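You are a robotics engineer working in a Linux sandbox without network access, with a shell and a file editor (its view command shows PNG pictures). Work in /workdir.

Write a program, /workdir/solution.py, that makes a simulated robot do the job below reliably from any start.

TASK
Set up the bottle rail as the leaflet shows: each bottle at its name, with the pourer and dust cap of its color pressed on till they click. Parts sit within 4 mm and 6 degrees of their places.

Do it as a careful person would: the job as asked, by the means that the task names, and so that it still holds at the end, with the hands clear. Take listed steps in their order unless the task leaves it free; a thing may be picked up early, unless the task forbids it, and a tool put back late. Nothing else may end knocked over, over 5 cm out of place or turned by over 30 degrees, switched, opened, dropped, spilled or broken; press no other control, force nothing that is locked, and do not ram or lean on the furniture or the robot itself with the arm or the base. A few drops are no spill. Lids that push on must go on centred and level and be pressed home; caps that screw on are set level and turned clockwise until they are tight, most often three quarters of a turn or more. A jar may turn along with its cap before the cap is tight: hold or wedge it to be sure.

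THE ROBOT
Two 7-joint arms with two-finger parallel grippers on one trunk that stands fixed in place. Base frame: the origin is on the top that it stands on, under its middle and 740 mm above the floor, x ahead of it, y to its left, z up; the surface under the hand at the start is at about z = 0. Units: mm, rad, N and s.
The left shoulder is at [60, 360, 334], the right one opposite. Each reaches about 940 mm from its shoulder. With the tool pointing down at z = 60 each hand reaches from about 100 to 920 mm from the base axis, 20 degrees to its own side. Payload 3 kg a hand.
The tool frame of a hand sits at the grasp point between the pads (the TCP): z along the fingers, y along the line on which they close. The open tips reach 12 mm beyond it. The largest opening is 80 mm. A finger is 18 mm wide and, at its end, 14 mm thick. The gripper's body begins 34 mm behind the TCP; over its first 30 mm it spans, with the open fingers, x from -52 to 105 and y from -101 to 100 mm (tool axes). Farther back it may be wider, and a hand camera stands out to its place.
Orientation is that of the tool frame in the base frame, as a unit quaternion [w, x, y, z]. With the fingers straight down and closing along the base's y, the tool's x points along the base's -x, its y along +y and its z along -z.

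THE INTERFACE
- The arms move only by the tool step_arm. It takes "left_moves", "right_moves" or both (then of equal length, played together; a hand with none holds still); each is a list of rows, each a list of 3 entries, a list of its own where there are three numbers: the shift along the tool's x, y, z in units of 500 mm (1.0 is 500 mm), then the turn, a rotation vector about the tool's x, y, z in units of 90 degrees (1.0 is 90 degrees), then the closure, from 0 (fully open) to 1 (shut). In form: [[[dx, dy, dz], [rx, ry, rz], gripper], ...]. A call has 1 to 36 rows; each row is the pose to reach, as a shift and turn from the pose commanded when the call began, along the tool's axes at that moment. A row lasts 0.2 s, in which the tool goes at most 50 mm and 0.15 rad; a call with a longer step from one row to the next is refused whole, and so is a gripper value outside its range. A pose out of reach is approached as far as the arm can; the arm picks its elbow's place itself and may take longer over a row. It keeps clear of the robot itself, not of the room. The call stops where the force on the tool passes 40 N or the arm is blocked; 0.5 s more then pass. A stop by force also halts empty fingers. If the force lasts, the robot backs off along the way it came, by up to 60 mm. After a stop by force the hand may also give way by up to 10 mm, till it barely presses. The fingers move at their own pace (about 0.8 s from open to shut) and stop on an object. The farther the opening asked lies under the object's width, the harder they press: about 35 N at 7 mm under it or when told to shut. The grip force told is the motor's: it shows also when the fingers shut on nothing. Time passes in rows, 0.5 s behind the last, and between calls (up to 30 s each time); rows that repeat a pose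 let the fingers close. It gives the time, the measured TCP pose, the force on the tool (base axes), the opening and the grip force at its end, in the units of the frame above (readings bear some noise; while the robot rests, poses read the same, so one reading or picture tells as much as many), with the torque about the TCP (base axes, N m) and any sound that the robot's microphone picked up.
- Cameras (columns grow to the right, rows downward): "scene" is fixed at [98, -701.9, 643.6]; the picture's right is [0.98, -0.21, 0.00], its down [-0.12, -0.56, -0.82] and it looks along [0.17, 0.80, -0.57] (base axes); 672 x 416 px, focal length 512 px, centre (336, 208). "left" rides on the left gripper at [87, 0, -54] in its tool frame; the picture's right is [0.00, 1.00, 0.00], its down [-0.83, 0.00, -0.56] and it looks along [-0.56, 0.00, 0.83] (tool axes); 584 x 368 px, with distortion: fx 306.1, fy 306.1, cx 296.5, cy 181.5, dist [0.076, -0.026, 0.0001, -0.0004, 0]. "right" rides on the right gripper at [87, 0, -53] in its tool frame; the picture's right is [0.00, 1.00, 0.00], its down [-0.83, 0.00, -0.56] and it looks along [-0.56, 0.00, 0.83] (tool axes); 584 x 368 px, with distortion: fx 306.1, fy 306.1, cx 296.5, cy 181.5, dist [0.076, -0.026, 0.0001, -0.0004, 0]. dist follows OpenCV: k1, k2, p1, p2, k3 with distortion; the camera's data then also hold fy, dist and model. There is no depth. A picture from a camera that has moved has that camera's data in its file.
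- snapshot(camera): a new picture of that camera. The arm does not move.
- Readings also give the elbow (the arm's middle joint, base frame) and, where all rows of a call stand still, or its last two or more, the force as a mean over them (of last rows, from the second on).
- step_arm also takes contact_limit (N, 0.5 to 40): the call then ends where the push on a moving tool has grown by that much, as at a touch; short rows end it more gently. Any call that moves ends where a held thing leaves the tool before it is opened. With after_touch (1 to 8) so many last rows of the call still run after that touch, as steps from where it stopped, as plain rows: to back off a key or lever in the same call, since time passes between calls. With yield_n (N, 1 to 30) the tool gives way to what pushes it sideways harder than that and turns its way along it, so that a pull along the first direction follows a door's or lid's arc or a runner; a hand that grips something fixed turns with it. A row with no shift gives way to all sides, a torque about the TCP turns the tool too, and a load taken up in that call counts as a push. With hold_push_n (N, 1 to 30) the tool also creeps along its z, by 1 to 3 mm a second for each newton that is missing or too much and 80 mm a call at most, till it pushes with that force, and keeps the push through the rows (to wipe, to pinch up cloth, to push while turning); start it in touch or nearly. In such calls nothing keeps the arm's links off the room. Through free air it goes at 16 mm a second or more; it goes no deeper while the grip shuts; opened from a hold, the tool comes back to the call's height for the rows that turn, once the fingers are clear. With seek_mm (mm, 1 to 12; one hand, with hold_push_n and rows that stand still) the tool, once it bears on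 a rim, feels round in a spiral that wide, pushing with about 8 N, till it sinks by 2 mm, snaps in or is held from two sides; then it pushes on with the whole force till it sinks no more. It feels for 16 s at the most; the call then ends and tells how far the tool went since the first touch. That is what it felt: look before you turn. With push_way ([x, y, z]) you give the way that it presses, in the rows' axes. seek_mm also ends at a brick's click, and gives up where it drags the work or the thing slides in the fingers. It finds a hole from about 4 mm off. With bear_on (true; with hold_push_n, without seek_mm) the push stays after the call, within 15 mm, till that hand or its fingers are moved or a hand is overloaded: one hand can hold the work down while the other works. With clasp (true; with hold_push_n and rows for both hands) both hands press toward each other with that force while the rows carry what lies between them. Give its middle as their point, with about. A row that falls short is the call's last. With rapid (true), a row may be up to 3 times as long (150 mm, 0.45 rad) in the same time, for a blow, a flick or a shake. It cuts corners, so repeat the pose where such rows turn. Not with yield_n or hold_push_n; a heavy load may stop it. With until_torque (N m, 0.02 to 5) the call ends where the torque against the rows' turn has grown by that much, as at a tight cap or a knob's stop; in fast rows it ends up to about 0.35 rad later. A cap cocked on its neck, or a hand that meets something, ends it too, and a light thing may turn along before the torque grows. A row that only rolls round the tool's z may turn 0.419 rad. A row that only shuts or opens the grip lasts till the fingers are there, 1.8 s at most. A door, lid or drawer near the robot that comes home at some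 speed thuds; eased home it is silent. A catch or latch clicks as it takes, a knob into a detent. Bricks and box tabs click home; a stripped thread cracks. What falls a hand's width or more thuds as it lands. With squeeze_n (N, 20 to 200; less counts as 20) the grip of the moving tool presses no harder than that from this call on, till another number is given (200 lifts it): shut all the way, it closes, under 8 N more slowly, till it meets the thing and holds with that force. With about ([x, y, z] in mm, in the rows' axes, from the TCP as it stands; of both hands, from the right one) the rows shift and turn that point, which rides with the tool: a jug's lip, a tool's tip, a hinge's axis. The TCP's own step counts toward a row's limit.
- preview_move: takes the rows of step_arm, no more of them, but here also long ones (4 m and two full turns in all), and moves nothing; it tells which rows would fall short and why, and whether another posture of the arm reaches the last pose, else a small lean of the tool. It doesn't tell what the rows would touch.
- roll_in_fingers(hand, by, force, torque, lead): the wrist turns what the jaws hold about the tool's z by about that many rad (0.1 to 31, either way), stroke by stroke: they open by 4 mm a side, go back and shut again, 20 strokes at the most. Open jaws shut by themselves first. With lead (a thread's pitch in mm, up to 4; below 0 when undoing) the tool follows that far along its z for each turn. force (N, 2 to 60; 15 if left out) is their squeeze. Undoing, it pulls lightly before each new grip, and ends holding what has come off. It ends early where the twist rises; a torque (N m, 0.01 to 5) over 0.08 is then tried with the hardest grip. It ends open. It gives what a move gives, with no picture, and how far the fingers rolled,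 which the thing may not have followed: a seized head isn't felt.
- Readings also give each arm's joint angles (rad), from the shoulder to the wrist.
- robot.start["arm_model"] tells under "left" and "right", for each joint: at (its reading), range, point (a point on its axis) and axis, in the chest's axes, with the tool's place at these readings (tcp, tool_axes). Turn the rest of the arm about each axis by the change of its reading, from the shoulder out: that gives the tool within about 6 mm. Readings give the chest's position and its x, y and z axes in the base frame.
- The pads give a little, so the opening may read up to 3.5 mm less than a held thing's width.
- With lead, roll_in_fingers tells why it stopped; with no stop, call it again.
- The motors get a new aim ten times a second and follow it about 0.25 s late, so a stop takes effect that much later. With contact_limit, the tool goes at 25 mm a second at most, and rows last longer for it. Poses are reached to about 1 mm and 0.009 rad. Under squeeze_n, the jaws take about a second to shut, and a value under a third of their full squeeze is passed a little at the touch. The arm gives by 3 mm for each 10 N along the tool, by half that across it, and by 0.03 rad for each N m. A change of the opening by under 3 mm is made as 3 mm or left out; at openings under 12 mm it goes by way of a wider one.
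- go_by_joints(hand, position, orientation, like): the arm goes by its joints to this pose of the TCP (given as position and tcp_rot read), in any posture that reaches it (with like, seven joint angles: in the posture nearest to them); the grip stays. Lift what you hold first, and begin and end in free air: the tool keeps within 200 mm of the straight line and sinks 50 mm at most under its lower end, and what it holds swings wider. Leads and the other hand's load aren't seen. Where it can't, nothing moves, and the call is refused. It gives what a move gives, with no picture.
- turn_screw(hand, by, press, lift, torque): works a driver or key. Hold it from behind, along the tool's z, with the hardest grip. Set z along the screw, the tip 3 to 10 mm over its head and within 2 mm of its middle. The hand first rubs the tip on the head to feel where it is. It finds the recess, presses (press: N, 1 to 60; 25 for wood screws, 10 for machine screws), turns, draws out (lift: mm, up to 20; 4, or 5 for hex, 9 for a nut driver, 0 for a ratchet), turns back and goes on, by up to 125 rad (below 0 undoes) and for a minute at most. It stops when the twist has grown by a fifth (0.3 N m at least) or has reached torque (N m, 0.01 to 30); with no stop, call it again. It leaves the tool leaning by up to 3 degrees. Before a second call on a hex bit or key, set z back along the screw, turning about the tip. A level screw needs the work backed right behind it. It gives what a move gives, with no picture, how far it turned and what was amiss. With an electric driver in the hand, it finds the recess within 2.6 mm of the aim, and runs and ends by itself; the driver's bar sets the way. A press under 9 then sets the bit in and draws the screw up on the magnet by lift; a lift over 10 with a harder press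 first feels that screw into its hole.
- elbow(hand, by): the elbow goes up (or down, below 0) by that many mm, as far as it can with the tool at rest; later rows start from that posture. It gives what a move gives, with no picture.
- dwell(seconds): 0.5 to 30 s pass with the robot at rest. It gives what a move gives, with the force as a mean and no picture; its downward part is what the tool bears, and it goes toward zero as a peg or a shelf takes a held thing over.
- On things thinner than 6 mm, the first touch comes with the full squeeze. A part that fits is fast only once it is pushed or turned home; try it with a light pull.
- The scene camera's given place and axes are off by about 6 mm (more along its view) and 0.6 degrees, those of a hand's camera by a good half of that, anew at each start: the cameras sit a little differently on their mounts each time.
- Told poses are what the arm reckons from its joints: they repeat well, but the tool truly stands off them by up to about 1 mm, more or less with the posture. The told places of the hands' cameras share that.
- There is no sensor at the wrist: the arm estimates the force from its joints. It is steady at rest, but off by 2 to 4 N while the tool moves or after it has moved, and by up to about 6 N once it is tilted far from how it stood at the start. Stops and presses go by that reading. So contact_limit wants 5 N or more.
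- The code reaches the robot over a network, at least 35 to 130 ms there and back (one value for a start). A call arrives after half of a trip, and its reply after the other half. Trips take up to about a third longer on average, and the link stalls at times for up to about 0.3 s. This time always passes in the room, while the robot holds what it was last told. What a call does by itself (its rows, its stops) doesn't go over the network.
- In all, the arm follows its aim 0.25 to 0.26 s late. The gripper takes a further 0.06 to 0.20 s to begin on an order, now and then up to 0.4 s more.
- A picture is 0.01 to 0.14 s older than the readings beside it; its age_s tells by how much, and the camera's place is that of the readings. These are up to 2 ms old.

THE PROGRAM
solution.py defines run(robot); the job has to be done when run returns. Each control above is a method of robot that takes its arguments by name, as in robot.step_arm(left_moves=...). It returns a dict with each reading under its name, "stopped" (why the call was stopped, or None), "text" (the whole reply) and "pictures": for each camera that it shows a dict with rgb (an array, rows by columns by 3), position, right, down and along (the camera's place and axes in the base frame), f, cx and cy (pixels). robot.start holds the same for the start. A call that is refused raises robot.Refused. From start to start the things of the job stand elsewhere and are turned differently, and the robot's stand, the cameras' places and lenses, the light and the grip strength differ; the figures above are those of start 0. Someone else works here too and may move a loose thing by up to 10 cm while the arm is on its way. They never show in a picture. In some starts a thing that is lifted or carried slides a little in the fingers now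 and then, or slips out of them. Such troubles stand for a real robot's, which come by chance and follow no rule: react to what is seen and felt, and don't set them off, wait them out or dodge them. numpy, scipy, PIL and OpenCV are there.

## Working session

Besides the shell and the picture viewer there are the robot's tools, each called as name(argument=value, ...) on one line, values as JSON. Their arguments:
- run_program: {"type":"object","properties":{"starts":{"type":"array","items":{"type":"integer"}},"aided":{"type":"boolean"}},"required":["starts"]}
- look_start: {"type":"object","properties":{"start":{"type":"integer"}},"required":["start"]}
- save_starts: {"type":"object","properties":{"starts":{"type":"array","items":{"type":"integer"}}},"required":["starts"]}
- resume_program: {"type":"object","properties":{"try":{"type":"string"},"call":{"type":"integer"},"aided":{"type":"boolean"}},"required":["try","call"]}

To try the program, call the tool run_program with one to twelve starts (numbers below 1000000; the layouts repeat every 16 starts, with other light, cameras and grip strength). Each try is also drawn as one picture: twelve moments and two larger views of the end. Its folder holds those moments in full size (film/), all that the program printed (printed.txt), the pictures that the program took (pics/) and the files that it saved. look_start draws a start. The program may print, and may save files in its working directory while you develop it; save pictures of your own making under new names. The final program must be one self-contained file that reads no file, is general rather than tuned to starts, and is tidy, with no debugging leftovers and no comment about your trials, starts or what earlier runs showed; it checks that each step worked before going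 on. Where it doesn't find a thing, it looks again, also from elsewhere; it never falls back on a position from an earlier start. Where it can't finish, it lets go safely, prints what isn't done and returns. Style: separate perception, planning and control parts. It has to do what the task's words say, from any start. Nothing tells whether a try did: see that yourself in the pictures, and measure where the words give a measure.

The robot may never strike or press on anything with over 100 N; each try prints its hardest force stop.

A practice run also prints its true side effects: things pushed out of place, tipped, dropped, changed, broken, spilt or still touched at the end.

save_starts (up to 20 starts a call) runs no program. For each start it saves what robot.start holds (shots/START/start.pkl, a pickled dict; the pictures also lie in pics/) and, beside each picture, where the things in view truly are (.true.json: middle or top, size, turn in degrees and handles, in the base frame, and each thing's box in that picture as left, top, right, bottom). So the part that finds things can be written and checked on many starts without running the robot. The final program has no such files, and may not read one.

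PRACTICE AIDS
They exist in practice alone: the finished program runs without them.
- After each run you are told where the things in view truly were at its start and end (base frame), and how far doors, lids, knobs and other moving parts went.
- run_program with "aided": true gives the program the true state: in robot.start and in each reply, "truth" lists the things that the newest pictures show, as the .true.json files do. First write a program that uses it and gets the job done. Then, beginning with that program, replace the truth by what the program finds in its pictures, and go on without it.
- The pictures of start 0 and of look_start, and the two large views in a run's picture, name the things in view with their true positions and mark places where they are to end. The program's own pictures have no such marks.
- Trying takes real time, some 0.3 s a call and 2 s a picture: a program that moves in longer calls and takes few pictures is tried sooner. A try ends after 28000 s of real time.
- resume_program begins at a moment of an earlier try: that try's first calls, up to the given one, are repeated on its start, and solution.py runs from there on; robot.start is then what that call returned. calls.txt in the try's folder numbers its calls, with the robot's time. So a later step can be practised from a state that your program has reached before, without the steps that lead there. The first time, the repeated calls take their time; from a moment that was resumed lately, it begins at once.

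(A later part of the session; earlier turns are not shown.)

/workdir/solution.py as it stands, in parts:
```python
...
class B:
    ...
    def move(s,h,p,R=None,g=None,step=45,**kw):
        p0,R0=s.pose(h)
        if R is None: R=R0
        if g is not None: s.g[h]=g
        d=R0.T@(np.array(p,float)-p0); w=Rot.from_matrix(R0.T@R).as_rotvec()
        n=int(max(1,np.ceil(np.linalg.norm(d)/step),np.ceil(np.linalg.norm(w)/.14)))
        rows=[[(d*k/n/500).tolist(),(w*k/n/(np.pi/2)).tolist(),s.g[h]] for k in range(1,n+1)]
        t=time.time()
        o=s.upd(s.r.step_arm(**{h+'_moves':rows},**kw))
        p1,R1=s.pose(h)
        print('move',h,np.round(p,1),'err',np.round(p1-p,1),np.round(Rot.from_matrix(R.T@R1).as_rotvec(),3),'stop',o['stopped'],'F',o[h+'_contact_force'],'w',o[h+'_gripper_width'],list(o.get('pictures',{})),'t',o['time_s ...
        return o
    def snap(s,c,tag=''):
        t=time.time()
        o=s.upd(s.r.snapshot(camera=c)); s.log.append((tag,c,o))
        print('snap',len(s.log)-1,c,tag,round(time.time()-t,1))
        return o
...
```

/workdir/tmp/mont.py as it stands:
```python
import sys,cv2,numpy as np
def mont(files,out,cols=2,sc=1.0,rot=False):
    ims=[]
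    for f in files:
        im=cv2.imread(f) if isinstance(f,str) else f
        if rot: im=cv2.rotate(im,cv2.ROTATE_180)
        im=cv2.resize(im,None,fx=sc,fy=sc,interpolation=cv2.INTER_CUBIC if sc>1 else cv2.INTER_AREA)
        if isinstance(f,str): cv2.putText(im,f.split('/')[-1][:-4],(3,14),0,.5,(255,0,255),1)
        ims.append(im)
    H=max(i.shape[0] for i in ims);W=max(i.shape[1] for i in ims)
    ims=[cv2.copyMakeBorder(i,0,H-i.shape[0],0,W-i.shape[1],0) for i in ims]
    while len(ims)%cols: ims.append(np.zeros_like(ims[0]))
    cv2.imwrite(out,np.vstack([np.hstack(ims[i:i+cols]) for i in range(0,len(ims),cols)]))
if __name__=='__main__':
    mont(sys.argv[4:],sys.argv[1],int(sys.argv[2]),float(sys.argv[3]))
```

run_program(starts=[0], aided=true)

```text
start 0: the program ran to its end; ended at 69 s after 52 calls; force stops 0; side effects: sr cap green is still touched; picture: runs/003_start0/film.png
truly, at the start (base frame, mm): bottle rail middle [338.0, 52.0, 25.0], turned 9.0 degrees; small light rum bottle middle [262.0, 373.0, 78.0], turned -64.0 degrees; small gold rum bottle middle [437.0, 215.0, 78.0], turned 160.0 degrees; small dark rum bottle middle [307.0, 266.0, 78.0], turned 65.0 degrees; small lime juice bottle middle [394.0, 327.0, 78.0], turned 7.0 degrees; blue pourer middle [355.0, -269.0, 42.0], turned -92.0 degrees; blue dust cap middle [173.0, -189.0, 8.0], turned 90.0 degrees; yellow pourer middle [389.0, -124.0, 19.0], turned 55.0 degrees; yellow dust cap middle [184.0, -77.0, 8.0], turned -135.0 degrees; red pourer middle [423.0, -279.0, 19.0], turned 128.0 degrees; red dust cap middle [278.0, -72.0, 8.0], turned 14.0 degrees; green pourer middle [356.0, -219.0, 42.0], turned -92.0 degrees; green dust cap middle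 [279.0, -166.0, 8.0], turned 125.0 degrees; leaflet middle [650.0, 43.0, 133.0], turned -85.0 degrees; drying block middle [356.0, -244.0, 14.0], turned -92.0 degrees
truly, at the end (base frame, mm): small light rum bottle middle [262.0, 373.0, 78.0], turned -64.0 degrees; small gold rum bottle middle [437.0, 215.0, 78.0], turned 160.0 degrees; small dark rum bottle middle [307.0, 266.0, 78.0], turned 65.0 degrees; blue pourer middle [355.0, -269.0, 42.0], turned -91.0 degrees; blue dust cap middle [173.0, -189.0, 8.0], turned 90.0 degrees; yellow pourer middle [389.0, -124.0, 19.0], turned 55.0 degrees; red pourer middle [423.0, -279.0, 19.0], turned 128.0 degrees; red dust cap middle [278.0, -72.0, 8.0], turned 14.0 degrees; green pourer middle [448.0, 70.0, 177.0], turned -91.0 degrees; green dust cap middle [448.0, 70.0, 252.0], turned -106.0 degrees; leaflet middle [650.0, 43.0, 133.0], turned -85.0 degrees; drying block middle [355.0, -244.0, 14.0], turned -91.0 degrees
8, 19.6] 27.9 None 46.6
   >> [] ['stopped', 'text', 'truth', 'pictures']
push 25 [449.8, 71.6, 180.1] [-3.1, -3.6, 25.0] 27.9 None 48.8
   >> [] ['stopped', 'text', 'truth', 'pictures']
push 30 [449.7, 71.9, 177.3] [-4.7, -4.2, 28.9] 28.2 None 51.0
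   >> [] ['stopped', 'text', 'truth', 'pictures']
snap 11 right  1.3
   T small lime juice bottle [449.0, 70.0, 86.0] 1 7.0 [8.0, 164.0]
   T green pourer [450.0, 71.0, 177.0] 1 -91.0 [142.0, 212.0]
grip right 0.3 56.1 0.1 [-1.9, -0.5, 1.2] None
   >> [] ['stopped', 'text', 'truth', 'pictures']
move right [447.6  69.4 260. ] err [ -0.7  -1.9 -14.8] [-0.01   0.007  0.006] stop None F [-0.5, -1.0, 0.2] w 56.1 [] t 54.0 1.5
snap 12 right  1.2
   T small lime juice bottle [448.0, 70.0, 86.0] 0 7.0 [8.0, 163.0]
   T green pourer [448.0, 70.0, 177.0] 0 -91.0 [142.0, 211.0]
[[ 0.49673176 -0.81915204  0.28678822]
 [-0.70940648 -0.57357644 -0.40957602]
 [ 0.5         0.         -0.8660254 ]]
move right [ 279. -166.  230.] err [ 0.4 -1.1 -1.2] [ 0.007 -0.001  0.002] stop None F [-0.8, -2.7, -0.7] w 36.3 [] t 56.1 1.9
move right [ 262.4 -142.2   60.3] err [-1.2 -0.3 -0.3] [-0.004  0.003 -0.   ] stop None F [-0.3, -1.2, -1.5] w 36.3 [] t 57.6 1.5
move right [ 276.7 -162.7   17. ] err [0.3 0.4 0.5] [-0.002  0.002 -0.001] stop None F [0.0, -3.0, -0.9] w 36.3 [] t 60.3 1.8
snap 13 right  1.5
grip right 1 6.8 35.3 [-1.1, -3.1, -0.2] None
   >> [] ['stopped', 'text', 'truth', 'pictures']
snap 14 right  1.3
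   T green dust cap [282.0, -170.0, 8.0] 93 -155.0 [-4.0, 20.0]
move right [ 279. -166.  270.] err [ 0.2  1.9 -0.1] [-0.    -0.001 -0.005] stop None F [1.2, -2.7, -1.7] w 6.8 [] t 63.8 3.7
snap 15 right  1.2
   T green dust cap [284.0, -171.0, 260.0] 93 -156.0 [248.0, 273.0]
move right [350 -60 280] err [ 0.8 -0.2 -1.4] [-0.004  0.001  0.002] stop None F [-3.8, 1.6, 3.1] w 6.8 [] t 66.9 5.6
snap 16 right  1.2
   T green dust cap [351.0, -51.0, 271.0] 3 -106.0 [255.0, 287.0]
(array([350.8, -60.2, 278.6]), array([[-0.00211789, -0.99999101, -0.00367261],
       [-0.5008832 , -0.00211789,  0.86551229],
       [-0.86551229,  0.00367261, -0.50087422]]))
move right [447.6  61.4 260. ] err [ 0.6 -1.2  0.6] [ 0.004  0.003 -0.002] stop None F [-4.0, 2.2, 0.5] w 6.8 [] t 68.5 1.6
snap 17 right  0.9
   T green dust cap [448.0, 70.0, 252.0] 3 -106.0 [236.0, 269.0]
(array([448.2,  60.2, 260.6]), array([[ 0.00211488, -0.999991  ,  0.0036778 ],
       [-0.50300233,  0.00211488,  0.86428246],
       [-0.86428246, -0.0036778 , -0.50299334]]))
```

```bash
cd /workdir; head -48 runs/003_start0/printed.txt | cut -c1-260 | grep -v "^snap"; ls runs/003_start0/pics/*.png | grep -v 000_ > tmp/l; python3 tmp/mont.py tmp/m.png 3 .85 $(sed -n '2p;4p;6p;7p;10p;11p;12p;13p;14p;15p;16p;18p' tmp/l)
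```

```text
move left [394. 327. 220.] err [ 0.   0.  -0.4] [ 0.006 -0.004  0.   ] stop None F [-0.8, 0.2, 0.4] w 80.1 [] t 1.8 1.8
move left [394. 327. 143.] err [0.2 0.2 0.1] [-0.008  0.    -0.002] stop None F [0.3, -0.6, -0.5] w 80.1 [] t 3.2 1.4
grip left 1 26.8 34.4 [0.5, -0.3, -0.3] None
   >> [] ['stopped', 'text', 'truth', 'pictures']
move left [394. 327. 330.] err [-0.2  0.7 -0.1] [ 0.002  0.002 -0.002] stop None F [-0.7, -0.6, -3.9] w 26.6 [] t 6.7 2.7
   T small lime juice bottle [394.0, 327.0, 265.0] 0 7.0 [187.0, 342.0]
move left [447.6  69.4 330. ] err [-0.4 -1.1  0.4] [0.    0.004 0.006] stop None F [-1.0, 1.6, -3.0] w 26.6 [] t 8.7 2.9
move left [447.6  69.4 205. ] err [0.1 0.6 0.4] [ 0.    -0.004  0.004] stop None F [-0.8, 2.4, -1.8] w 26.6 [] t 9.9 1.9
move left [447.6  69.4 200. ] err [ 0.3  0.3 -0.3] [ 0.    -0.004 -0.006] stop None F [-0.4, 1.9, -2.0] w 26.6 [] t 10.7 1.4
   T small lime juice bottle [448.0, 69.0, 134.0] 0 7.0 [56.0, 212.0]
move left [447.6  69.4 135. ] err [-0.7 -0.4 16.4] [-0.002  0.006 -0.006] stop stopped in row 2 (left hand): the force on the tool changed by as much as was asked; the commanded pose now lies on the row's line, as far along as the tool got F [-1.0, 1.4, -2.5] 
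   >> ["stopped in row 2 (left hand): the force on the tool changed by as much as was asked; the commanded pose now lies on the row's line, as far along as the tool got"] ['stopped', 'text', 'stopped in row 2 (left hand)', 'truth', 'pictures']
   T small lime juice bottle [446.0, 69.0, 86.0] 0 7.0 [8.0, 163.0]
grip left 0 79.4 0.1 [-1.3, 0.4, -0.9] None
   >> [] ['stopped', 'text', 'truth', 'pictures']
move left [447.6  69.4 250. ] err [-0.3  1.3 -0.3] [0.002 0.    0.002] stop None F [-0.2, -0.8, -0.6] w 79.4 [] t 16.8 1.2
   T bottle rail [338.0, 52.0, 25.0] 0 9.0 [0.0, 50.0]
   T small lime juice bottle [446.0, 69.0, 86.0] 0 7.0 [8.0, 163.0]
move left [447.6 145.9 371.9] err [ 0.2 -0.5  0.6] [-0.003 -0.004  0.   ] stop None F [-1.4, 0.7, -0.2] w 79.4 [] t 20.1 2.5
move left [450 330 330] err [-0.8  0.9  0.8] [-0.002  0.002 -0.01 ] stop None F [0.6, 0.2, -1.9] w 79.4 [] t 23.5 2.9
move right [ 356. -219.  120.] err [-0.9  0.1  0.1] [ 0.001  0.001 -0.   ] stop None F [-2.1, -1.4, -0.2] w 51.9 [] t 26.5 2.7
move right [ 356. -219.   45.] err [ 0.6  0.4 -0.1] [0.    0.003 0.003] stop None F [-1.1, -0.4, -0.2] w 51.9 [] t 27.9 1.5
grip right 1 27.9 35.0 [-1.2, -0.8, 0.2] None
   >> [] ['stopped', 'text', 'truth', 'pictures']
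move right [ 356. -219.  230.] err [ 1.9 -0.3 -0.5] [-0.004 -0.001 -0.003] stop None F [-2.7, 0.8, 0.7] w 27.9 [] t 31.8 2.9
   T green pourer [358.0, -219.0, 226.0] 0 -91.0 [192.0, 261.0]
move right [447.6  69.4 230. ] err [-1.2 -1.   1.2] [ 0.004 -0.004 -0.003] stop None F [-1.5, -0.3, 0.0] w 27.9 [] t 34.7 3.6
move right [447.6  69.4 203. ] err [ 0.3  0.1 -0.1] [-0.007  0.001  0.006] stop None F [-1.3, -2.4, 0.7] w 27.9 [] t 35.5 1.8
   T green pourer [448.0, 69.0, 199.0] 0 -92.0 [165.0, 234.0]
move right [447.6  69.4 165. ] err [ 0.3  0.2 15.1] [ 0.001  0.004 -0.003] stop stopped in row 1 (right hand): the force on the tool changed by as much as was asked; the commanded pose now lies on the row's line, as far along as the tool got F [-2.1, -1.1, -2.
   >> ['heard: snap', "stopped in row 1 (right hand): the force on the tool changed by as much as was asked; the commanded pose now lies on the row's line, as far along as the tool got"] ['stopped', 'text', 'heard', 'stopped in row 1 (right hand)', 'truth', 'p
   T small lime juice bottle [448.0, 69.0, 86.0] 0 7.0 [8.0, 163.0]
   T green pourer [448.0, 69.0, 177.0] 0 -91.0 [142.0, 211.0]
push 8 [448.5, 70.1, 180.2] [-3.4, -1.4, 7.6] 27.9 None 39.9
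   >> [] ['stopped', 'text', 'truth', 'pictures']
push 12 [448.4, 70.5, 180.2] [-3.3, -2.1, 11.7] 27.9 None 42.1
   >> [] ['stopped', 'text', 'truth', 'pictures']
```

View /workdir/tmp/m.png

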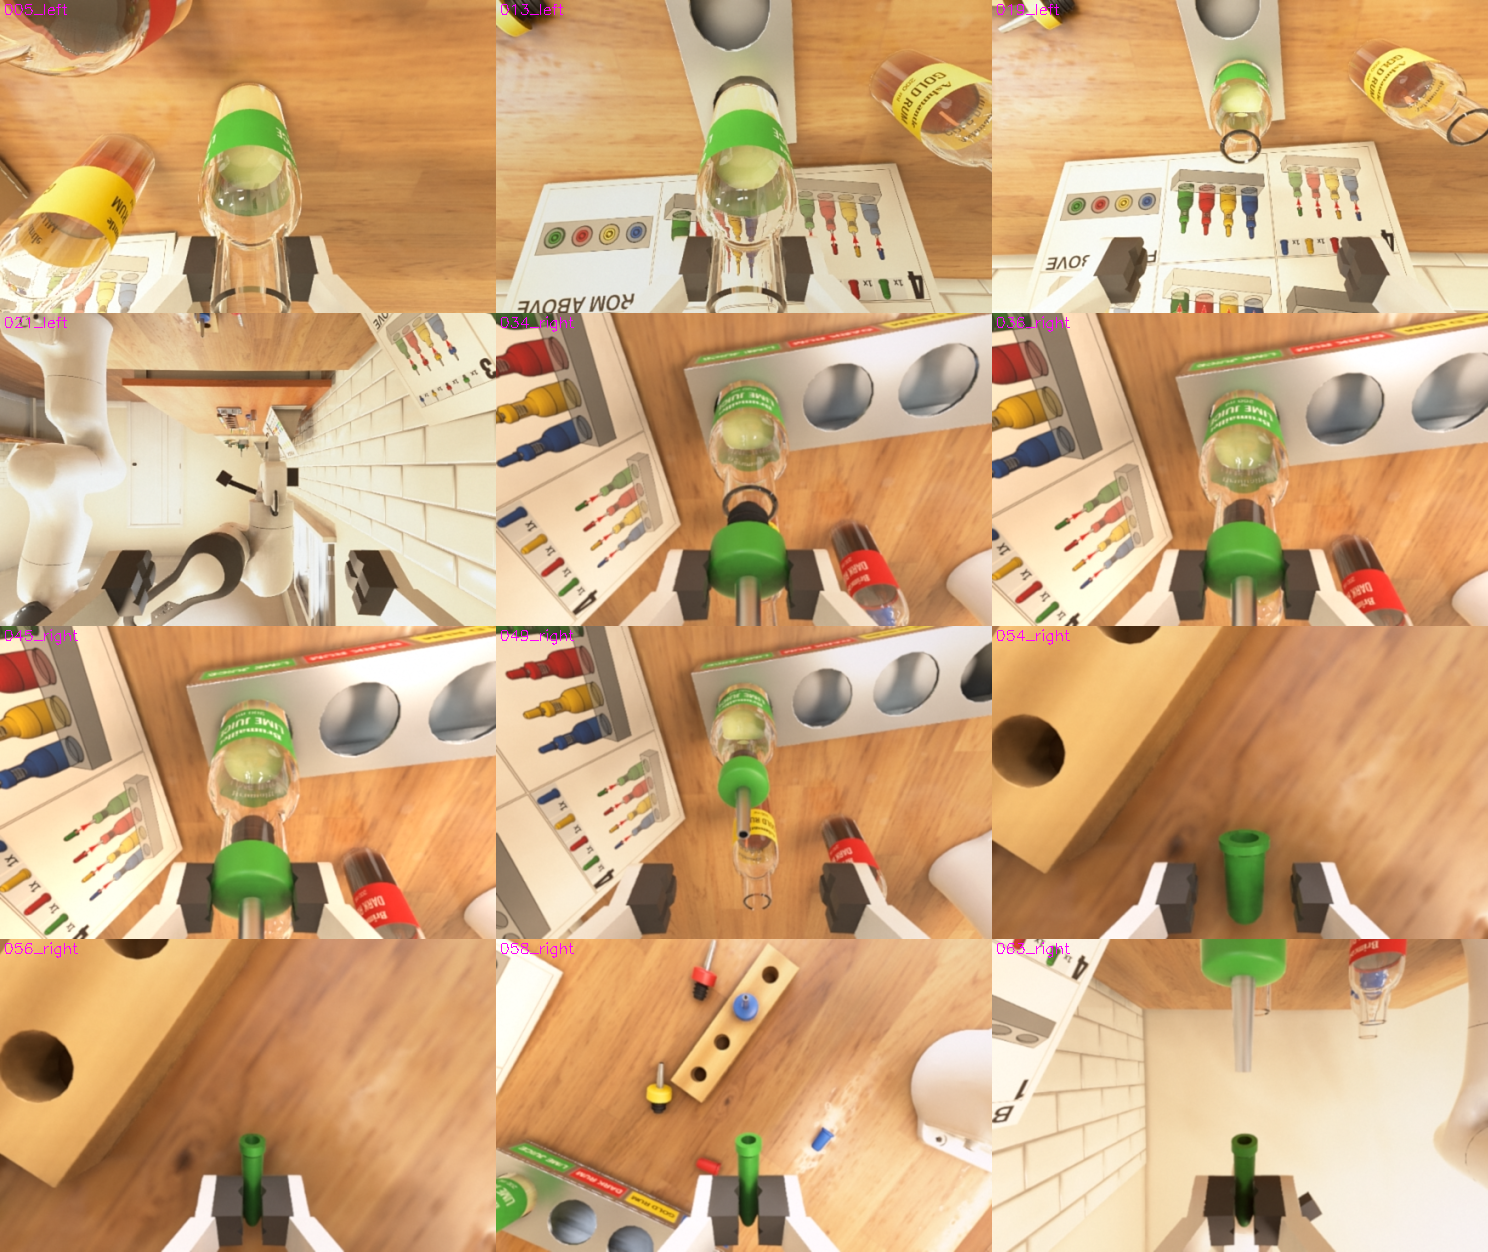

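```bash
cd /workdir; cat runs/003_start0/calls.txt | tr '\n' ';' | sed 's/step_arm/s/g; s/snapshot/P/g'; echo
cat > tmp/base.py <<'E'
import numpy as np, time, pickle, json
from scipy.spatial.transform import Rotation as Rot
def q2R(q): return Rot.from_quat([q[1],q[2],q[3],q[0]]).as_matrix()
def R2q(R):
    q=Rot.from_matrix(R).as_quat(); return [float(q[3]),float(q[0]),float(q[1]),float(q[2])]
DOWN=np.diag([-1.,1,-1]); Z=np.array([0,0,1.])
def Rz(a): return Rot.from_euler('z',a,degrees=True).as_matrix()
def Ry(a): return Rot.from_euler('y',a,degrees=True).as_matrix()
def Rx(a): return Rot.from_euler('x',a,degrees=True).as_matrix()
class B:
    def __init__(s,robot):
        s.r=robot; s.last=dict(robot.start); s.g={h:1-s.last[h+'_gripper_width']/80 if s.last[h+'_grasp_force']<20 else 1. for h in ('left','right')}; s.log=[]; s.cmd={h:s.pose(h) for h in s.g}; s.g={h:float(np.clip(v,0,1)) for h,v in s.g.items()}
    def pose(s,h): return np.array(s.last[h+'_position']),q2R(s.last[h+'_tcp_rot'])
    def upd(s,o):
        s.last={**s.last,**o}
        if 'heard' in o: print('   HEARD',o['heard'])
        return o
    def move(s,h,p,R=None,g=None,step=45,hold=0,quiet=False,**kw):
        p0,R0=s.cmd[h]; p=np.array(p,float)
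        if R is None: R=R0
        if g is not None: s.g[h]=g
        d=R0.T@(p-p0); w=Rot.from_matrix(R0.T@R).as_rotvec()
        n=int(max(1,np.ceil(np.linalg.norm(d)/step),np.ceil(np.linalg.norm(w)/.14)))
        rows=[[(d*k/n/500).tolist(),(w*k/n/(np.pi/2)).tolist(),s.g[h]] for k in range(1,n+1)]
        rows+=rows[-1:]*hold
        o=s.upd(s.r.step_arm(**{h+'_moves':rows},**kw))
        p1,R1=s.pose(h); s.cmd[h]=(p,R)
        if o['stopped']: s.cmd[h]=(p0+(p-p0)*np.dot(p1-p0,p-p0)/max(1e-9,np.dot(p-p0,p-p0)),R)
        if not quiet: print('mv',h[0],np.round(p,1),'err',np.round(p1-p,1),np.round(Rot.from_matrix(R.T@R1).as_rotvec(),3),(o['stopped'] or '')[:60],'F',o[h+'_contact_force'],'w',o[h+'_gripper_width'],o[h+'_grasp_force'],'t',o['time_s'])
        return o
    def joints(s,h,p,R,like=None):
        kw={} if like is None else {'like':[float(v) for v in like]}
        o=s.upd(s.r.go_by_joints(hand=h,position=[float(v) for v in p],orientation=R2q(R),**kw)); s.cmd[h]=(np.array(p,float),R)
        print('gj',h[0],np.round(p,1),'err',np.round(s.pose(h)[0]-p,1),o[h+'_joint angles'],o['stopped'],o['time_s']); return o
    def snap(s,c,tag=''):
        o=s.upd(s.r.snapshot(camera=c)); s.log.append((tag,c,{k:v for k,v in s.last.items()}))
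        return o
    def save(s): pickle.dump(s.log,open('log.pkl','wb'))
    def look(s,h,target,dist,az,el,roll=0):
        al=np.array([np.cos(np.radians(az))*np.cos(np.radians(el)),np.sin(np.radians(az))*np.cos(np.radians(el)),-np.sin(np.radians(el))])
        R=Rz(az)@Ry(el-56)@DOWN
        c=np.array(target)-al*dist
        return c-R@np.array([87,0,-54]),R
    def grip(s,h,g,n=1,**kw):
        s.g[h]=g
        o=s.upd(s.r.step_arm(**{h+'_moves':[[[0,0,0],[0,0,0],g]]*n},**kw)); print('grip',h[0],round(80*(1-g),1),'->',o[h+'_gripper_width'],o[h+'_grasp_force'],o[h+'_contact_force'],o['stopped'],o['time_s']); return o
    def width(s,h,w,**kw): return s.grip(h,1-w/80,**kw)
    def extra(s,o):
        print('   >>',[l for l in o['text'].split('\n') if not l.startswith(('left_','right_','chest','time_s','right joints','left joints'))])
    def truth(s,*names):
        for t in s.last.get('truth',[]):
            if any(n in t['name'] for n in names): print('   T',t['name'],t['centre'],t['tilt'],t['yaw'],t['foot_top_z'])
    def push(s,h,f,n=10,way=None,**kw):
        if way is not None: kw['push_way']=(s.pose(h)[1].T@np.array(way,float)).tolist()
        o=s.upd(s.r.step_arm(**{h+'_moves':[[[0,0,0],[0,0,0],s.g[h]]]*n},hold_push_n=f,**kw)); print('push',f,o[h+'_position'],o[h+'_contact_force'],o[h+'_gripper_width'],o['stopped'],o['time_s']); s.extra(o); s.cmd[h]=s.pose(h); return o
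E
cat tmp/base.py > solution.py; cat >> solution.py <<'E'
def run(robot):
    b=B(robot); print([k for k in robot.start if not k.startswith(('left','right'))])
    W=np.array([338+111*np.cos(np.radians(9)),52+111*np.sin(np.radians(9)),0])
    P=np.array([279,-166,0.]); d=np.array([np.cos(np.radians(125)),np.sin(np.radians(125)),0]); a=35
    R=Rz(125)@Ry(a)@DOWN
    b.move('right',P+230*Z,R,g=.6); G=P+16.5*Z+d*5
    b.move('right',G-50*R[:,2],R); b.move('right',G,R,step=15,contact_limit=8)
    b.width('right',18)
    for w in (15,12):
        b.width('right',w); b.snap('right'); b.truth('green dust')
    b.move('right',P+270*Z,R); b.snap('right'); b.truth('green dust')
    R2=Rz(90)@Ry(a-94)@DOWN
    b.move('right',[350,-60,280],R2); b.snap('right'); b.truth('green dust')
    c=[t for t in b.last['truth'] if t['name']=='green dust cap'][0]['centre']; off=np.array(c)-b.pose('right')[0]; print(off)
    T=np.array([448,70,0.])-off
    b.move('right',T+240*Z,R2); 
    for k in range(3): b.move('right',T+240*Z,R2,hold=2)
    for k in range(3):
        p,Rm=b.pose('right'); b.move('right',b.cmd['right'][0]+(T+240*Z-p),R2@Rm.T@b.cmd['right'][1]); print('  resid',np.round(b.pose('right')[0]-T-240*Z,1),np.round(Rot.from_matrix(R2.T@b.pose('right')[1]).as_rotvec(),3))
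    b.snap('right'); b.truth('green')
    p,R=b.look('left',W+205*Z,150,-110,10); b.move('left',p+[0,60,60],R); b.move('left',p,R); b.snap('left')
    for z in (220,210,204,200,196,192,188):
        b.move('right',T+z*Z,R2,step=2,hold=2); b.snap('left'); b.truth('green dust')
    b.width('right',35); b.snap('left'); b.truth('green dust')
    b.save()
E
```

```text
1 1.8 s s;2 3.2 s s;3 3.3 s P;4 5.0 s s;5 5.1 s P;6 6.7 s s;7 6.9 s P;8 8.7 s s;9 9.9 s s;10 10.7 s s;11 10.8 s P;12 13.8 s s;13 13.9 s P;14 15.5 s s;15 16.8 s s;16 16.9 s P;17 20.1 s s;18 20.2 s P;19 23.5 s s;20 26.5 s s;21 27.9 s s;22 29.3 s s;23 29.4 s P;24 31.8 s s;25 31.9 s P;26 34.7 s s;27 35.5 s s;28 35.7 s P;29 37.6 s s;30 37.7 s P;31 39.9 s s;32 42.1 s s;33 44.4 s s;34 46.6 s s;35 48.8 s s;36 51.0 s s;37 51.2 s P;38 53.0 s s;39 54.0 s s;40 54.1 s P;41 56.1 s s;42 57.6 s s;43 60.3 s s;44 60.4 s P;45 61.8 s s;46 62.0 s P;47 63.8 s s;48 63.9 s P;49 66.9 s s;50 67.1 s P;51 68.5 s s;52 68.6 s P;
```

resume_program(try="003_start0", call=40, aided=true)

```text
start 0: the program ran to its end; ended at 98 s after 39 calls; force stops 0; side effects: none; picture: runs/004_start0/film.png
truly, at the start (base frame, mm): bottle rail middle [338.0, 52.0, 25.0], turned 9.0 degrees; small light rum bottle middle [262.0, 373.0, 78.0], turned -64.0 degrees; small gold rum bottle middle [437.0, 215.0, 78.0], turned 160.0 degrees; small dark rum bottle middle [307.0, 266.0, 78.0], turned 65.0 degrees; small lime juice bottle middle [394.0, 327.0, 78.0], turned 7.0 degrees; blue pourer middle [355.0, -269.0, 42.0], turned -92.0 degrees; blue dust cap middle [173.0, -189.0, 8.0], turned 90.0 degrees; yellow pourer middle [389.0, -124.0, 19.0], turned 55.0 degrees; yellow dust cap middle [184.0, -77.0, 8.0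], turned -135.0 degrees; red pourer middle [423.0, -279.0, 19.0], turned 128.0 degrees; red dust cap middle [278.0, -72.0, 8.0], turned 14.0 degrees; green pourer middle [356.0, -219.0, 42.0], turned -92.0 degrees; green dust cap middle [279.0, -166.0, 8.0], turned 125.0 degrees; leaflet middle [650.0, 43.0, 133.0], turned -85.0 degrees; drying block middle [356.0, -244.0, 14.0], turned -92.0 degrees
truly, at the end (base frame, mm): bottle rail middle [338.0, 52.0, 25.0], turned 9.0 degrees; small light rum bottle middle [262.0, 373.0, 78.0], turned -64.0 degrees; small dark rum bottle middle [307.0, 266.0, 78.0], turned 65.0 degrees; small lime juice bottle middle [449.0, 69.0, 86.0], turned 7.0 degrees; blue pourer middle [355.0, -269.0, 42.0], turned -91.0 degrees; blue dust cap middle [173.0, -189.0, 8.0], turned 90.0 degrees; yellow dust cap middle [184.0, -77.0, 8.0], turned -135.0 degrees; red pourer middle [423.0, -279.0, 19.0], turned 128.0 degrees; red dust cap middle [278.0, -72.0, 8.0], turned 14.0 degrees; green pourer middle [449.0, 69.0, 177.0], turned -91.0 degrees; green dust cap middle [449.0, 69.0, 199.0], turned -67.0 degrees; leaflet middle [650.0, 43.0, 133.0], turned -85.0 degrees; drying block middle [355.0, -244.0, 14.0], turned -91.0 degrees
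-0.001 -0.004]  F [-2.0, 1.1, -0.3] w 10.6 4.3 t 70.8
mv r [448.1  62.9 243.9] err [ 0.  -0.4 -0.6] [-0.    -0.004 -0.003]  F [-1.9, 1.0, -0.8] w 10.6 4.2 t 72.0
mv r [448.1  62.9 243.9] err [ 0.1 -0.4 -0.6] [-0.    -0.004 -0.003]  F [-1.7, 0.9, -0.7] w 10.6 4.4 t 73.2
mv r [448.1  62.9 243.9] err [ 0.  -0.4 -0.6] [-0.    -0.004 -0.003]  F [-1.7, 0.9, -0.7] w 10.6 4.4 t 74.5
mv r [448.1  63.3 244.5] err [0.6 0.2 0.1] [ 0.     0.002 -0.005]  F [-2.1, 2.6, 0.7] w 10.6 4.5 t 75.3
  resid [0.6 0.6 0.7] [ 0.001  0.006 -0.002]
mv r [447.5  62.7 243.8] err [ 0.7 -0.2 -0.5] [ 0.001 -0.003 -0.007]  F [-2.7, 1.5, 2.9] w 10.6 4.3 t 76.2
  resid [ 0.1 -0.4 -0.6] [ 0.001 -0.005 -0.002]
mv r [447.4  63.1 244.4] err [ 0.2 -0.6 -0.3] [-0.003  0.001 -0.002]  F [-3.9, 2.4, 3.7] w 10.6 5.1 t 77.0
  resid [-0.5 -0.4  0.2] [-0.004  0.004  0.005]
   T green pourer [448.0, 70.0, 177.0] 0 -91.0 [142.0, 211.0]
   T green dust cap [447.0, 70.0, 241.0] 1 -68.0 [225.0, 256.0]
mv l [464.2 174.9 316.1] err [-0.  -0.5  0.2] [0.001 0.002 0.005]  F [-1.7, 1.6, 0.6] w 79.4 0.1 t 80.8
mv l [464.2 114.9 256.1] err [-0.1 -0.3 -0.4] [ 0.004 -0.     0.001]  F [-2.5, 0.1, 1.5] w 79.4 0.1 t 81.8
mv r [448.1  62.9 223.9] err [-0.1 -0.3 -0.1] [ 0.002  0.003 -0.005]  F [-4.3, 2.5, 1.4] w 13.9 7.3 t 85.1
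   T green dust cap [448.0, 70.0, 220.0] 1 -68.0 [204.0, 236.0]
mv r [448.1  62.9 213.9] err [ 0.4 -0.7 -0.3] [ 0.002  0.003 -0.005]  F [-2.7, 1.6, 1.2] w 13.9 7.0 t 87.3
   T green dust cap [448.0, 70.0, 210.0] 1 -68.0 [194.0, 226.0]
mv r [448.1  62.9 207.9] err [ 0.3 -0.5  0.2] [ 0.002  0.003 -0.005]  F [-3.8, 2.2, -0.5] w 13.9 6.9 t 89.0
   T green dust cap [448.0, 70.0, 204.0] 1 -68.0 [189.0, 220.0]
mv r [448.1  62.9 203.9] err [ 0.7 -0.1  0.3] [ 0.002  0.003 -0.005]  F [-2.7, 2.9, 2.7] w 13.9 7.0 t 90.6
   T green dust cap [448.0, 70.0, 201.0] 1 -68.0 [185.0, 216.0]
mv r [448.1  62.9 199.9] err [0.9 0.2 1.7] [ 0.002  0.003 -0.005]  F [-3.3, 2.1, 8.4] w 13.9 7.1 t 92.2
   T green dust cap [449.0, 70.0, 200.0] 1 -68.0 [185.0, 216.0]
   HEARD snap
mv r [448.1  62.9 195.9] err [ 0.6 -0.4  4.5] [ 0.    -0.006 -0.005]  F [-3.9, 0.5, 16.6] w 13.9 7.0 t 93.7
   T green dust cap [449.0, 70.0, 199.0] 0 -68.0 [184.0, 215.0]
mv r [448.1  62.9 191.9] err [ 0.7 -0.3  8.2] [ 0.001 -0.008 -0.007]  F [-3.7, 1.1, 25.0] w 13.9 7.1 t 95.3
   T green dust cap [449.0, 70.0, 199.0] 0 -68.0 [184.0, 215.0]
grip r 35.0 -> 35.0 0.1 [-4.3, 1.6, 2.0] None 97.4
   T green dust cap [449.0, 69.0, 199.0] 0 -67.0 [184.0, 215.0]
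```

```bash
cd /workdir; head -22 runs/004_start0/printed.txt | cut -c1-200 ; ls runs/004_start0/pics/*.png | grep -v 000_ > tmp/l; wc -l tmp/l; python3 tmp/mont.py tmp/m.png 3 1 $(tail -14 tmp/l | sed -n '2p;5p;6p;7p;13p;14p')
```

```text
['stopped', 'text', 'time_s', 'chest position', 'chest axes', 'taken', 'truth', 'pictures', 'arm_model']
mv r [ 279. -166.  230.] err [ 0.4 -0.5 -1.6] [ 0.014 -0.001 -0.004]  F [-0.7, -2.9, -1.1] w 32.1 0.1 t 56.1
mv r [ 259.7 -138.4   57.5] err [ 0.2 -0.3 -1.3] [0.007 0.001 0.001]  F [0.1, -1.9, -2.0] w 32.1 0.0 t 57.6
mv r [ 276.1 -161.9   16.5] err [ 1.3 -0.2 -1.3] [ 0.006 -0.001  0.   ]  F [-0.1, -3.2, -0.4] w 32.1 0.1 t 60.2
grip r 18.0 -> 18.3 0.2 [0.3, -2.6, -2.0] None 61.2
grip r 15.0 -> 15.2 0.0 [0.4, -2.2, -0.1] None 62.5
   T green dust cap [280.0, -166.0, 8.0] 94 62.0 [-3.0, 20.0]
grip r 12.0 -> 10.6 4.1 [0.7, -1.8, -1.2] None 64.0
   T green dust cap [280.0, -166.0, 9.0] 93 43.0 [-4.0, 21.0]
mv r [ 279. -166.  270.] err [ 0.3 -0.4 -1.7] [ 0.004 -0.001  0.   ]  F [-0.2, -1.0, -4.0] w 10.6 4.7 t 65.9
   T green dust cap [282.0, -170.0, 262.0] 93 43.0 [249.0, 274.0]
mv r [350. -60. 280.] err [ 1.1 -0.1 -1.1] [-0.002 -0.005 -0.007]  F [-4.0, 2.0, 2.6] w 10.6 5.0 t 69.3
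   T green dust cap [351.0, -53.0, 275.0] 1 -68.0 [260.0, 291.0]
[-0.1  7.1 -3.9]
mv r [448.1  62.9 243.9] err [ 0.2 -0.1 -0.6] [-0.004 -0.001 -0.004]  F [-2.0, 1.1, -0.3] w 10.6 4.3 t 70.8
mv r [448.1  62.9 243.9] err [ 0.  -0.4 -0.6] [-0.    -0.004 -0.003]  F [-1.9, 1.0, -0.8] w 10.6 4.2 t 72.0
mv r [448.1  62.9 243.9] err [ 0.1 -0.4 -0.6] [-0.    -0.004 -0.003]  F [-1.7, 0.9, -0.7] w 10.6 4.4 t 73.2
mv r [448.1  62.9 243.9] err [ 0.  -0.4 -0.6] [-0.    -0.004 -0.003]  F [-1.7, 0.9, -0.7] w 10.6 4.4 t 74.5
mv r [448.1  63.3 244.5] err [0.6 0.2 0.1] [ 0.     0.002 -0.005]  F [-2.1, 2.6, 0.7] w 10.6 4.5 t 75.3
  resid [0.6 0.6 0.7] [ 0.001  0.006 -0.002]
mv r [447.5  62.7 243.8] err [ 0.7 -0.2 -0.5] [ 0.001 -0.003 -0.007]  F [-2.7, 1.5, 2.9] w 10.6 4.3 t 76.2
  resid [ 0.1 -0.4 -0.6] [ 0.001 -0.005 -0.002]
15 tmp/l
```

View /workdir/tmp/m.png

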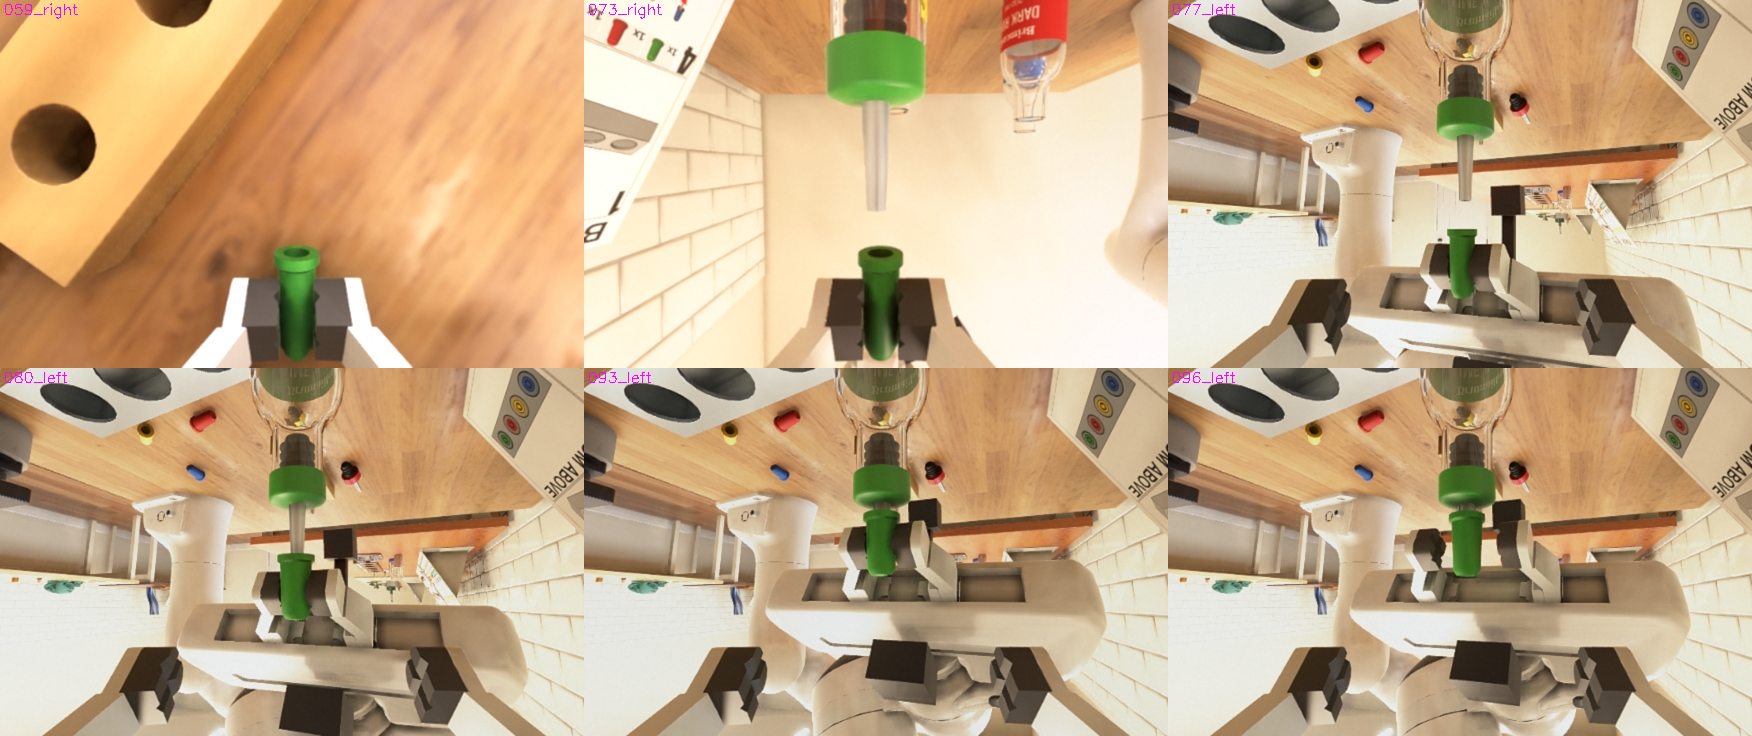

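```bash
cd /workdir; cat tmp/base.py > solution.py; cat >> solution.py <<'E'
def run(robot):
    b=B(robot)
    def get(n): return [t for t in b.last['truth'] if n in t['name']][0]
    W=np.array([338+37*np.cos(np.radians(9)),52+37*np.sin(np.radians(9)),0])
    P=np.array([307,266,0.]); X=np.array([1.,0,0]); Y=np.array([0,1.,0])
    R=Rz(-40)@DOWN
    b.move('left',P+220*Z,R,quiet=True); b.move('left',P+143*Z,R,step=20); b.grip('left',1)
    b.move('left',P+205*Z,quiet=True); b.move('left',W+205*Z,quiet=True); b.snap('left'); b.truth('dark')
    for o in (5,3.5,2.5):
        b.move('left',W+o*X+202*Z,quiet=True); b.move('left',W+o*X+175*Z,contact_limit=8); b.snap('left'); b.truth('dark','rail'); b.move('left',W+o*X+202*Z,quiet=True)
    b.move('left',W+4.5*Y+202*Z,quiet=True); b.move('left',W+4.5*Y+175*Z,contact_limit=8)
    b.push('left',10,n=10,seek_mm=6); b.snap('left'); b.truth('dark','rail')
    p=b.pose('left')[0]; b.move('left',[p[0],p[1],140],contact_limit=8); b.snap('left'); b.truth('dark','rail')
    b.grip('left',0); b.move('left',W+260*Z); b.snap('left'); b.truth('dark','rail'); N=np.array(get('dark')['centre'])*[1,1,0]
    b.move('left',[450,330,330],DOWN,quiet=True)
    # lying red pourer
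    az=-70; d=np.array([np.cos(np.radians(az))*np.cos(np.radians(20)),np.sin(np.radians(az))*np.cos(np.radians(20)),np.sin(np.radians(20))]); a=20
    C=np.array([423,-279,19.])-6.5*d; R=Rz(az)@Ry(a)@DOWN; G=C+[0,0,1.5]+2*d; print(C,G)
    b.joints('right',G+200*Z,R); b.move('right',G+70*Z,g=.45); b.snap('right'); b.move('right',G,contact_limit=8); b.snap('right'); b.grip('right',1); b.snap('right'); b.truth('red pourer')
    b.move('right',G+260*Z); R2=Rz(99)@Ry(a-70)@DOWN
    b.joints('right',[380,-100,280],R2); b.snap('right'); b.truth('red pourer')
    off=np.array(get('red pourer')['centre'])-b.pose('right')[0]; print(off); T=N-off
    b.move('right',T+230*Z); b.move('right',T+205*Z); b.snap('right'); b.truth('red pourer')
    for o in (6,4.5,3,2):
        b.move('right',T+o*Y+205*Z,quiet=True); r=b.move('right',T+o*Y+172*Z,contact_limit=7); b.snap('right'); b.truth('red pourer','dark')
        if b.pose('right')[0][2]+off[2]<190: break
        b.move('right',T+o*Y+205*Z,quiet=True)
    b.push('right',22,n=10,way=-Z); b.snap('right'); b.truth('red pourer','dark')
    b.width('right',50); p,R=b.pose('right'); b.cmd['right']=(p,R); b.move('right',p+60*Z); b.snap('right'); b.truth('red pourer','dark'); N=np.array(get('red pourer')['centre'])*[1,1,0]
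    b.move('right',[380,-100,300],quiet=True)
    P=np.array([279,-166,0.]); d=np.array([np.cos(np.radians(125)),np.sin(np.radians(125)),0]); a=40
    R=Rz(125)@Ry(a)@DOWN; G=P+17*Z+d*6
    b.joints('right',P+280*Z,R); b.move('right',G+60*Z,R,g=.6); b.snap('right'); b.move('right',G,R,contact_limit=8); b.snap('right'); b.width('right',12); b.snap('right'); b.truth('green dust')
    b.move('right',P+270*Z,R); R2=Rz(99)@Ry(a-94)@DOWN
    b.joints('right',[380,-100,280],R2); b.snap('right'); b.truth('green dust')
    off=np.array(get('green dust')['centre'])-b.pose('right')[0]; print(off); T=N-off
    b.move('right',T+250*Z); b.move('right',T+234*Z); b.snap('right'); b.truth('green dust')
    for o in (5,4,3,2,1):
        b.move('right',T+o*Y+234*Z,quiet=True); r=b.move('right',T+o*Y+194*Z,contact_limit=7); b.snap('right'); b.truth('green dust','dark')
        if b.pose('right')[0][2]+off[2]<215: break
        b.move('right',T+o*Y+234*Z,quiet=True)
    b.push('right',20,n=10,way=-Z); b.snap('right'); b.truth('green dust','dark')
    b.width('right',35); p,R=b.pose('right'); b.cmd['right']=(p,R); b.move('right',p+60*Z); b.snap('right'); b.truth('green dust','dark')
    b.save()
E
```

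```text
(no output)
```

run_program(starts=[16], aided=true)

```text
start 16: the program ran to its end; ended at 114 s after 88 calls; force stops 0; side effects: none; picture: runs/005_start16/film.png
truly, at the start (base frame, mm): bottle rail middle [338.0, 52.0, 25.0], turned 9.0 degrees; small light rum bottle middle [262.0, 373.0, 78.0], turned -64.0 degrees; small gold rum bottle middle [437.0, 215.0, 78.0], turned 160.0 degrees; small dark rum bottle middle [307.0, 266.0, 78.0], turned 65.0 degrees; small lime juice bottle middle [394.0, 327.0, 78.0], turned 7.0 degrees; blue pourer middle [355.0, -269.0, 42.0], turned -92.0 degrees; blue dust cap middle [173.0, -189.0, 8.0], turned 90.0 degrees; yellow pourer middle [389.0, -124.0, 19.0], turned 55.0 degrees; yellow dust cap middle [184.0, -77.0, 8.0], turned -135.0 degrees; red pourer middle [423.0, -279.0, 19.0], turned 128.0 degrees; red dust cap middle [278.0, -72.0, 8.0], turned 14.0 degrees; green pourer middle [356.0, -219.0, 42.0], turned -92.0 degrees; green dust cap middle [279.0, -166.0, 8.0], turned 125.0 degrees; leaflet middle [650.0, 43.0, 133.0], turned -85.0 degrees; drying block middle [356.0, -244.0, 14.0], turned -92.0 degrees
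truly, at the end (base frame, mm): bottle rail middle [338.0, 52.0, 25.0], turned 9.0 degrees; small light rum bottle middle [262.0, 373.0, 78.0], turned -64.0 degrees; small gold rum bottle middle [437.0, 215.0, 78.0], turned 160.0 degrees; small dark rum bottle middle [307.0, 266.0, 78.0], turned 65.0 degrees; small lime juice bottle middle [394.0, 327.0, 78.0], turned 7.0 degrees; blue pourer middle [355.0, -269.0, 42.0], turned -92.0 degrees; blue dust cap middle [173.0, -189.0, 8.0], turned 90.0 degrees; yellow pourer middle [389.0, -124.0, 19.0], turned 55.0 degrees; yellow dust cap middle [184.0, -77.0, 8.0], turned -135.0 degrees; red pourer middle [212.0, 201.0, 15.0], turned -29.0 degrees; red dust cap middle [278.0, -72.0, 8.0], turned 14.0 degrees; green pourer middle [356.0, -219.0, 42.0], turned -92.0 degrees; green dust cap middle [283.0, 154.0, 16.0], turned -63.0 degrees; leaflet middle [650.0, 43.0, 133.0], turned -85.0 degrees
1   17. ] err [-0.4 -0.   0.2] [ 0.001  0.001 -0.002]  F [0.3, -1.0, 1.2] w 31.7 0.1 t 79.9
grip r 12.0 -> 12.2 2.1 [0.0, -0.2, 0.7] None 81.2
   T green dust cap [280.0, -167.0, 8.0] 93 45.0 [-4.0, 20.0]
mv r [ 279. -166.  270.] err [-0.5 -0.2 -0.1] [ 0.    -0.001 -0.002]  F [0.1, -1.2, -1.9] w 12.2 1.7 t 83.3
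gj r [ 380 -100  280] err [ 0.3  0.4 -0.6] [1.37, -0.634, -0.939, 2.787, 0.77, 0.576, -1.894] None 86.1
   T green dust cap [379.0, -91.0, 273.0] 1 -64.0 [258.0, 289.0]
[-1.3  8.6 -6.4]
mv r [285.3 144.4 256.4] err [-0.2  0.4  0.1] [-0.003  0.006 -0.   ]  F [-0.7, 0.1, -1.4] w 12.2 2.1 t 88.2
mv r [285.3 144.4 240.4] err [-0.1  0.  -0.6] [-0.001  0.002  0.   ]  F [-1.0, -0.5, -0.3] w 12.2 2.1 t 89.1
   T green dust cap [284.0, 154.0, 233.0] 1 -64.0 [218.0, 249.0]
mv r [285.3 149.4 200.4] err [-0.6 -1.  33.6] [-0.002  0.005 -0.001]  F [0.0, -0.8, 0.3] w 12.2 2.0 t 91.3
   T small dark rum bottle [307.0, 266.0, 78.0] 0 65.0 [0.0, 155.0]
   T green dust cap [284.0, 158.0, 228.0] 1 -64.0 [212.0, 243.0]
mv r [285.3 148.4 200.4] err [-0.5 -0.4 33.9] [-0.002  0.001 -0.001]  F [-1.0, -0.9, 0.8] w 12.2 1.8 t 95.4
   T small dark rum bottle [307.0, 266.0, 78.0] 0 65.0 [0.0, 155.0]
   T green dust cap [284.0, 157.0, 228.0] 1 -64.0 [212.0, 244.0]
mv r [285.3 147.4 200.4] err [-0.7 -0.2 34. ] [-0.001  0.002  0.   ]  F [-0.8, -0.1, 1.3] w 12.2 2.4 t 99.5
   T small dark rum bottle [307.0, 266.0, 78.0] 0 65.0 [0.0, 155.0]
   T green dust cap [284.0, 156.0, 228.0] 1 -64.0 [212.0, 244.0]
mv r [285.3 146.4 200.4] err [-0.1 -0.5 34.2] [-0.002  0.001 -0.001]  F [-1.8, -1.1, -0.1] w 12.2 2.2 t 103.5
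   T small dark rum bottle [307.0, 266.0, 78.0] 0 65.0 [0.0, 155.0]
   T green dust cap [284.0, 155.0, 228.0] 1 -63.0 [212.0, 244.0]
mv r [285.3 145.4 200.4] err [-0.8 -0.6 34.1] [-0.001  0.002  0.   ]  F [-0.9, -0.9, 1.4] w 12.2 1.6 t 107.7
   T small dark rum bottle [307.0, 266.0, 78.0] 0 65.0 [0.0, 155.0]
   T green dust cap [283.0, 154.0, 228.0] 1 -63.0 [212.0, 244.0]
push 20 [284.8, 144.8, 230.6] [-1.3, -1.2, 0.1] 12.2 None 111.3
   >> []
   T small dark rum bottle [307.0, 266.0, 78.0] 0 65.0 [0.0, 155.0]
   T green dust cap [284.0, 154.0, 224.0] 1 -63.0 [208.0, 240.0]
   HEARD thud
grip r 35.0 -> 35.3 0.0 [-1.4, -1.3, 0.1] None 112.7
mv r [284.9 144.7 290.6] err [-0.1 -0.3  0. ] [ 0.001  0.001 -0.001]  F [-1.3, -0.5, -1.4] w 35.3 0.0 t 113.9
   T small dark rum bottle [307.0, 266.0, 78.0] 0 65.0 [0.0, 155.0]
   T green dust cap [283.0, 154.0, 16.0] 0 -63.0 [0.0, 31.0]
```

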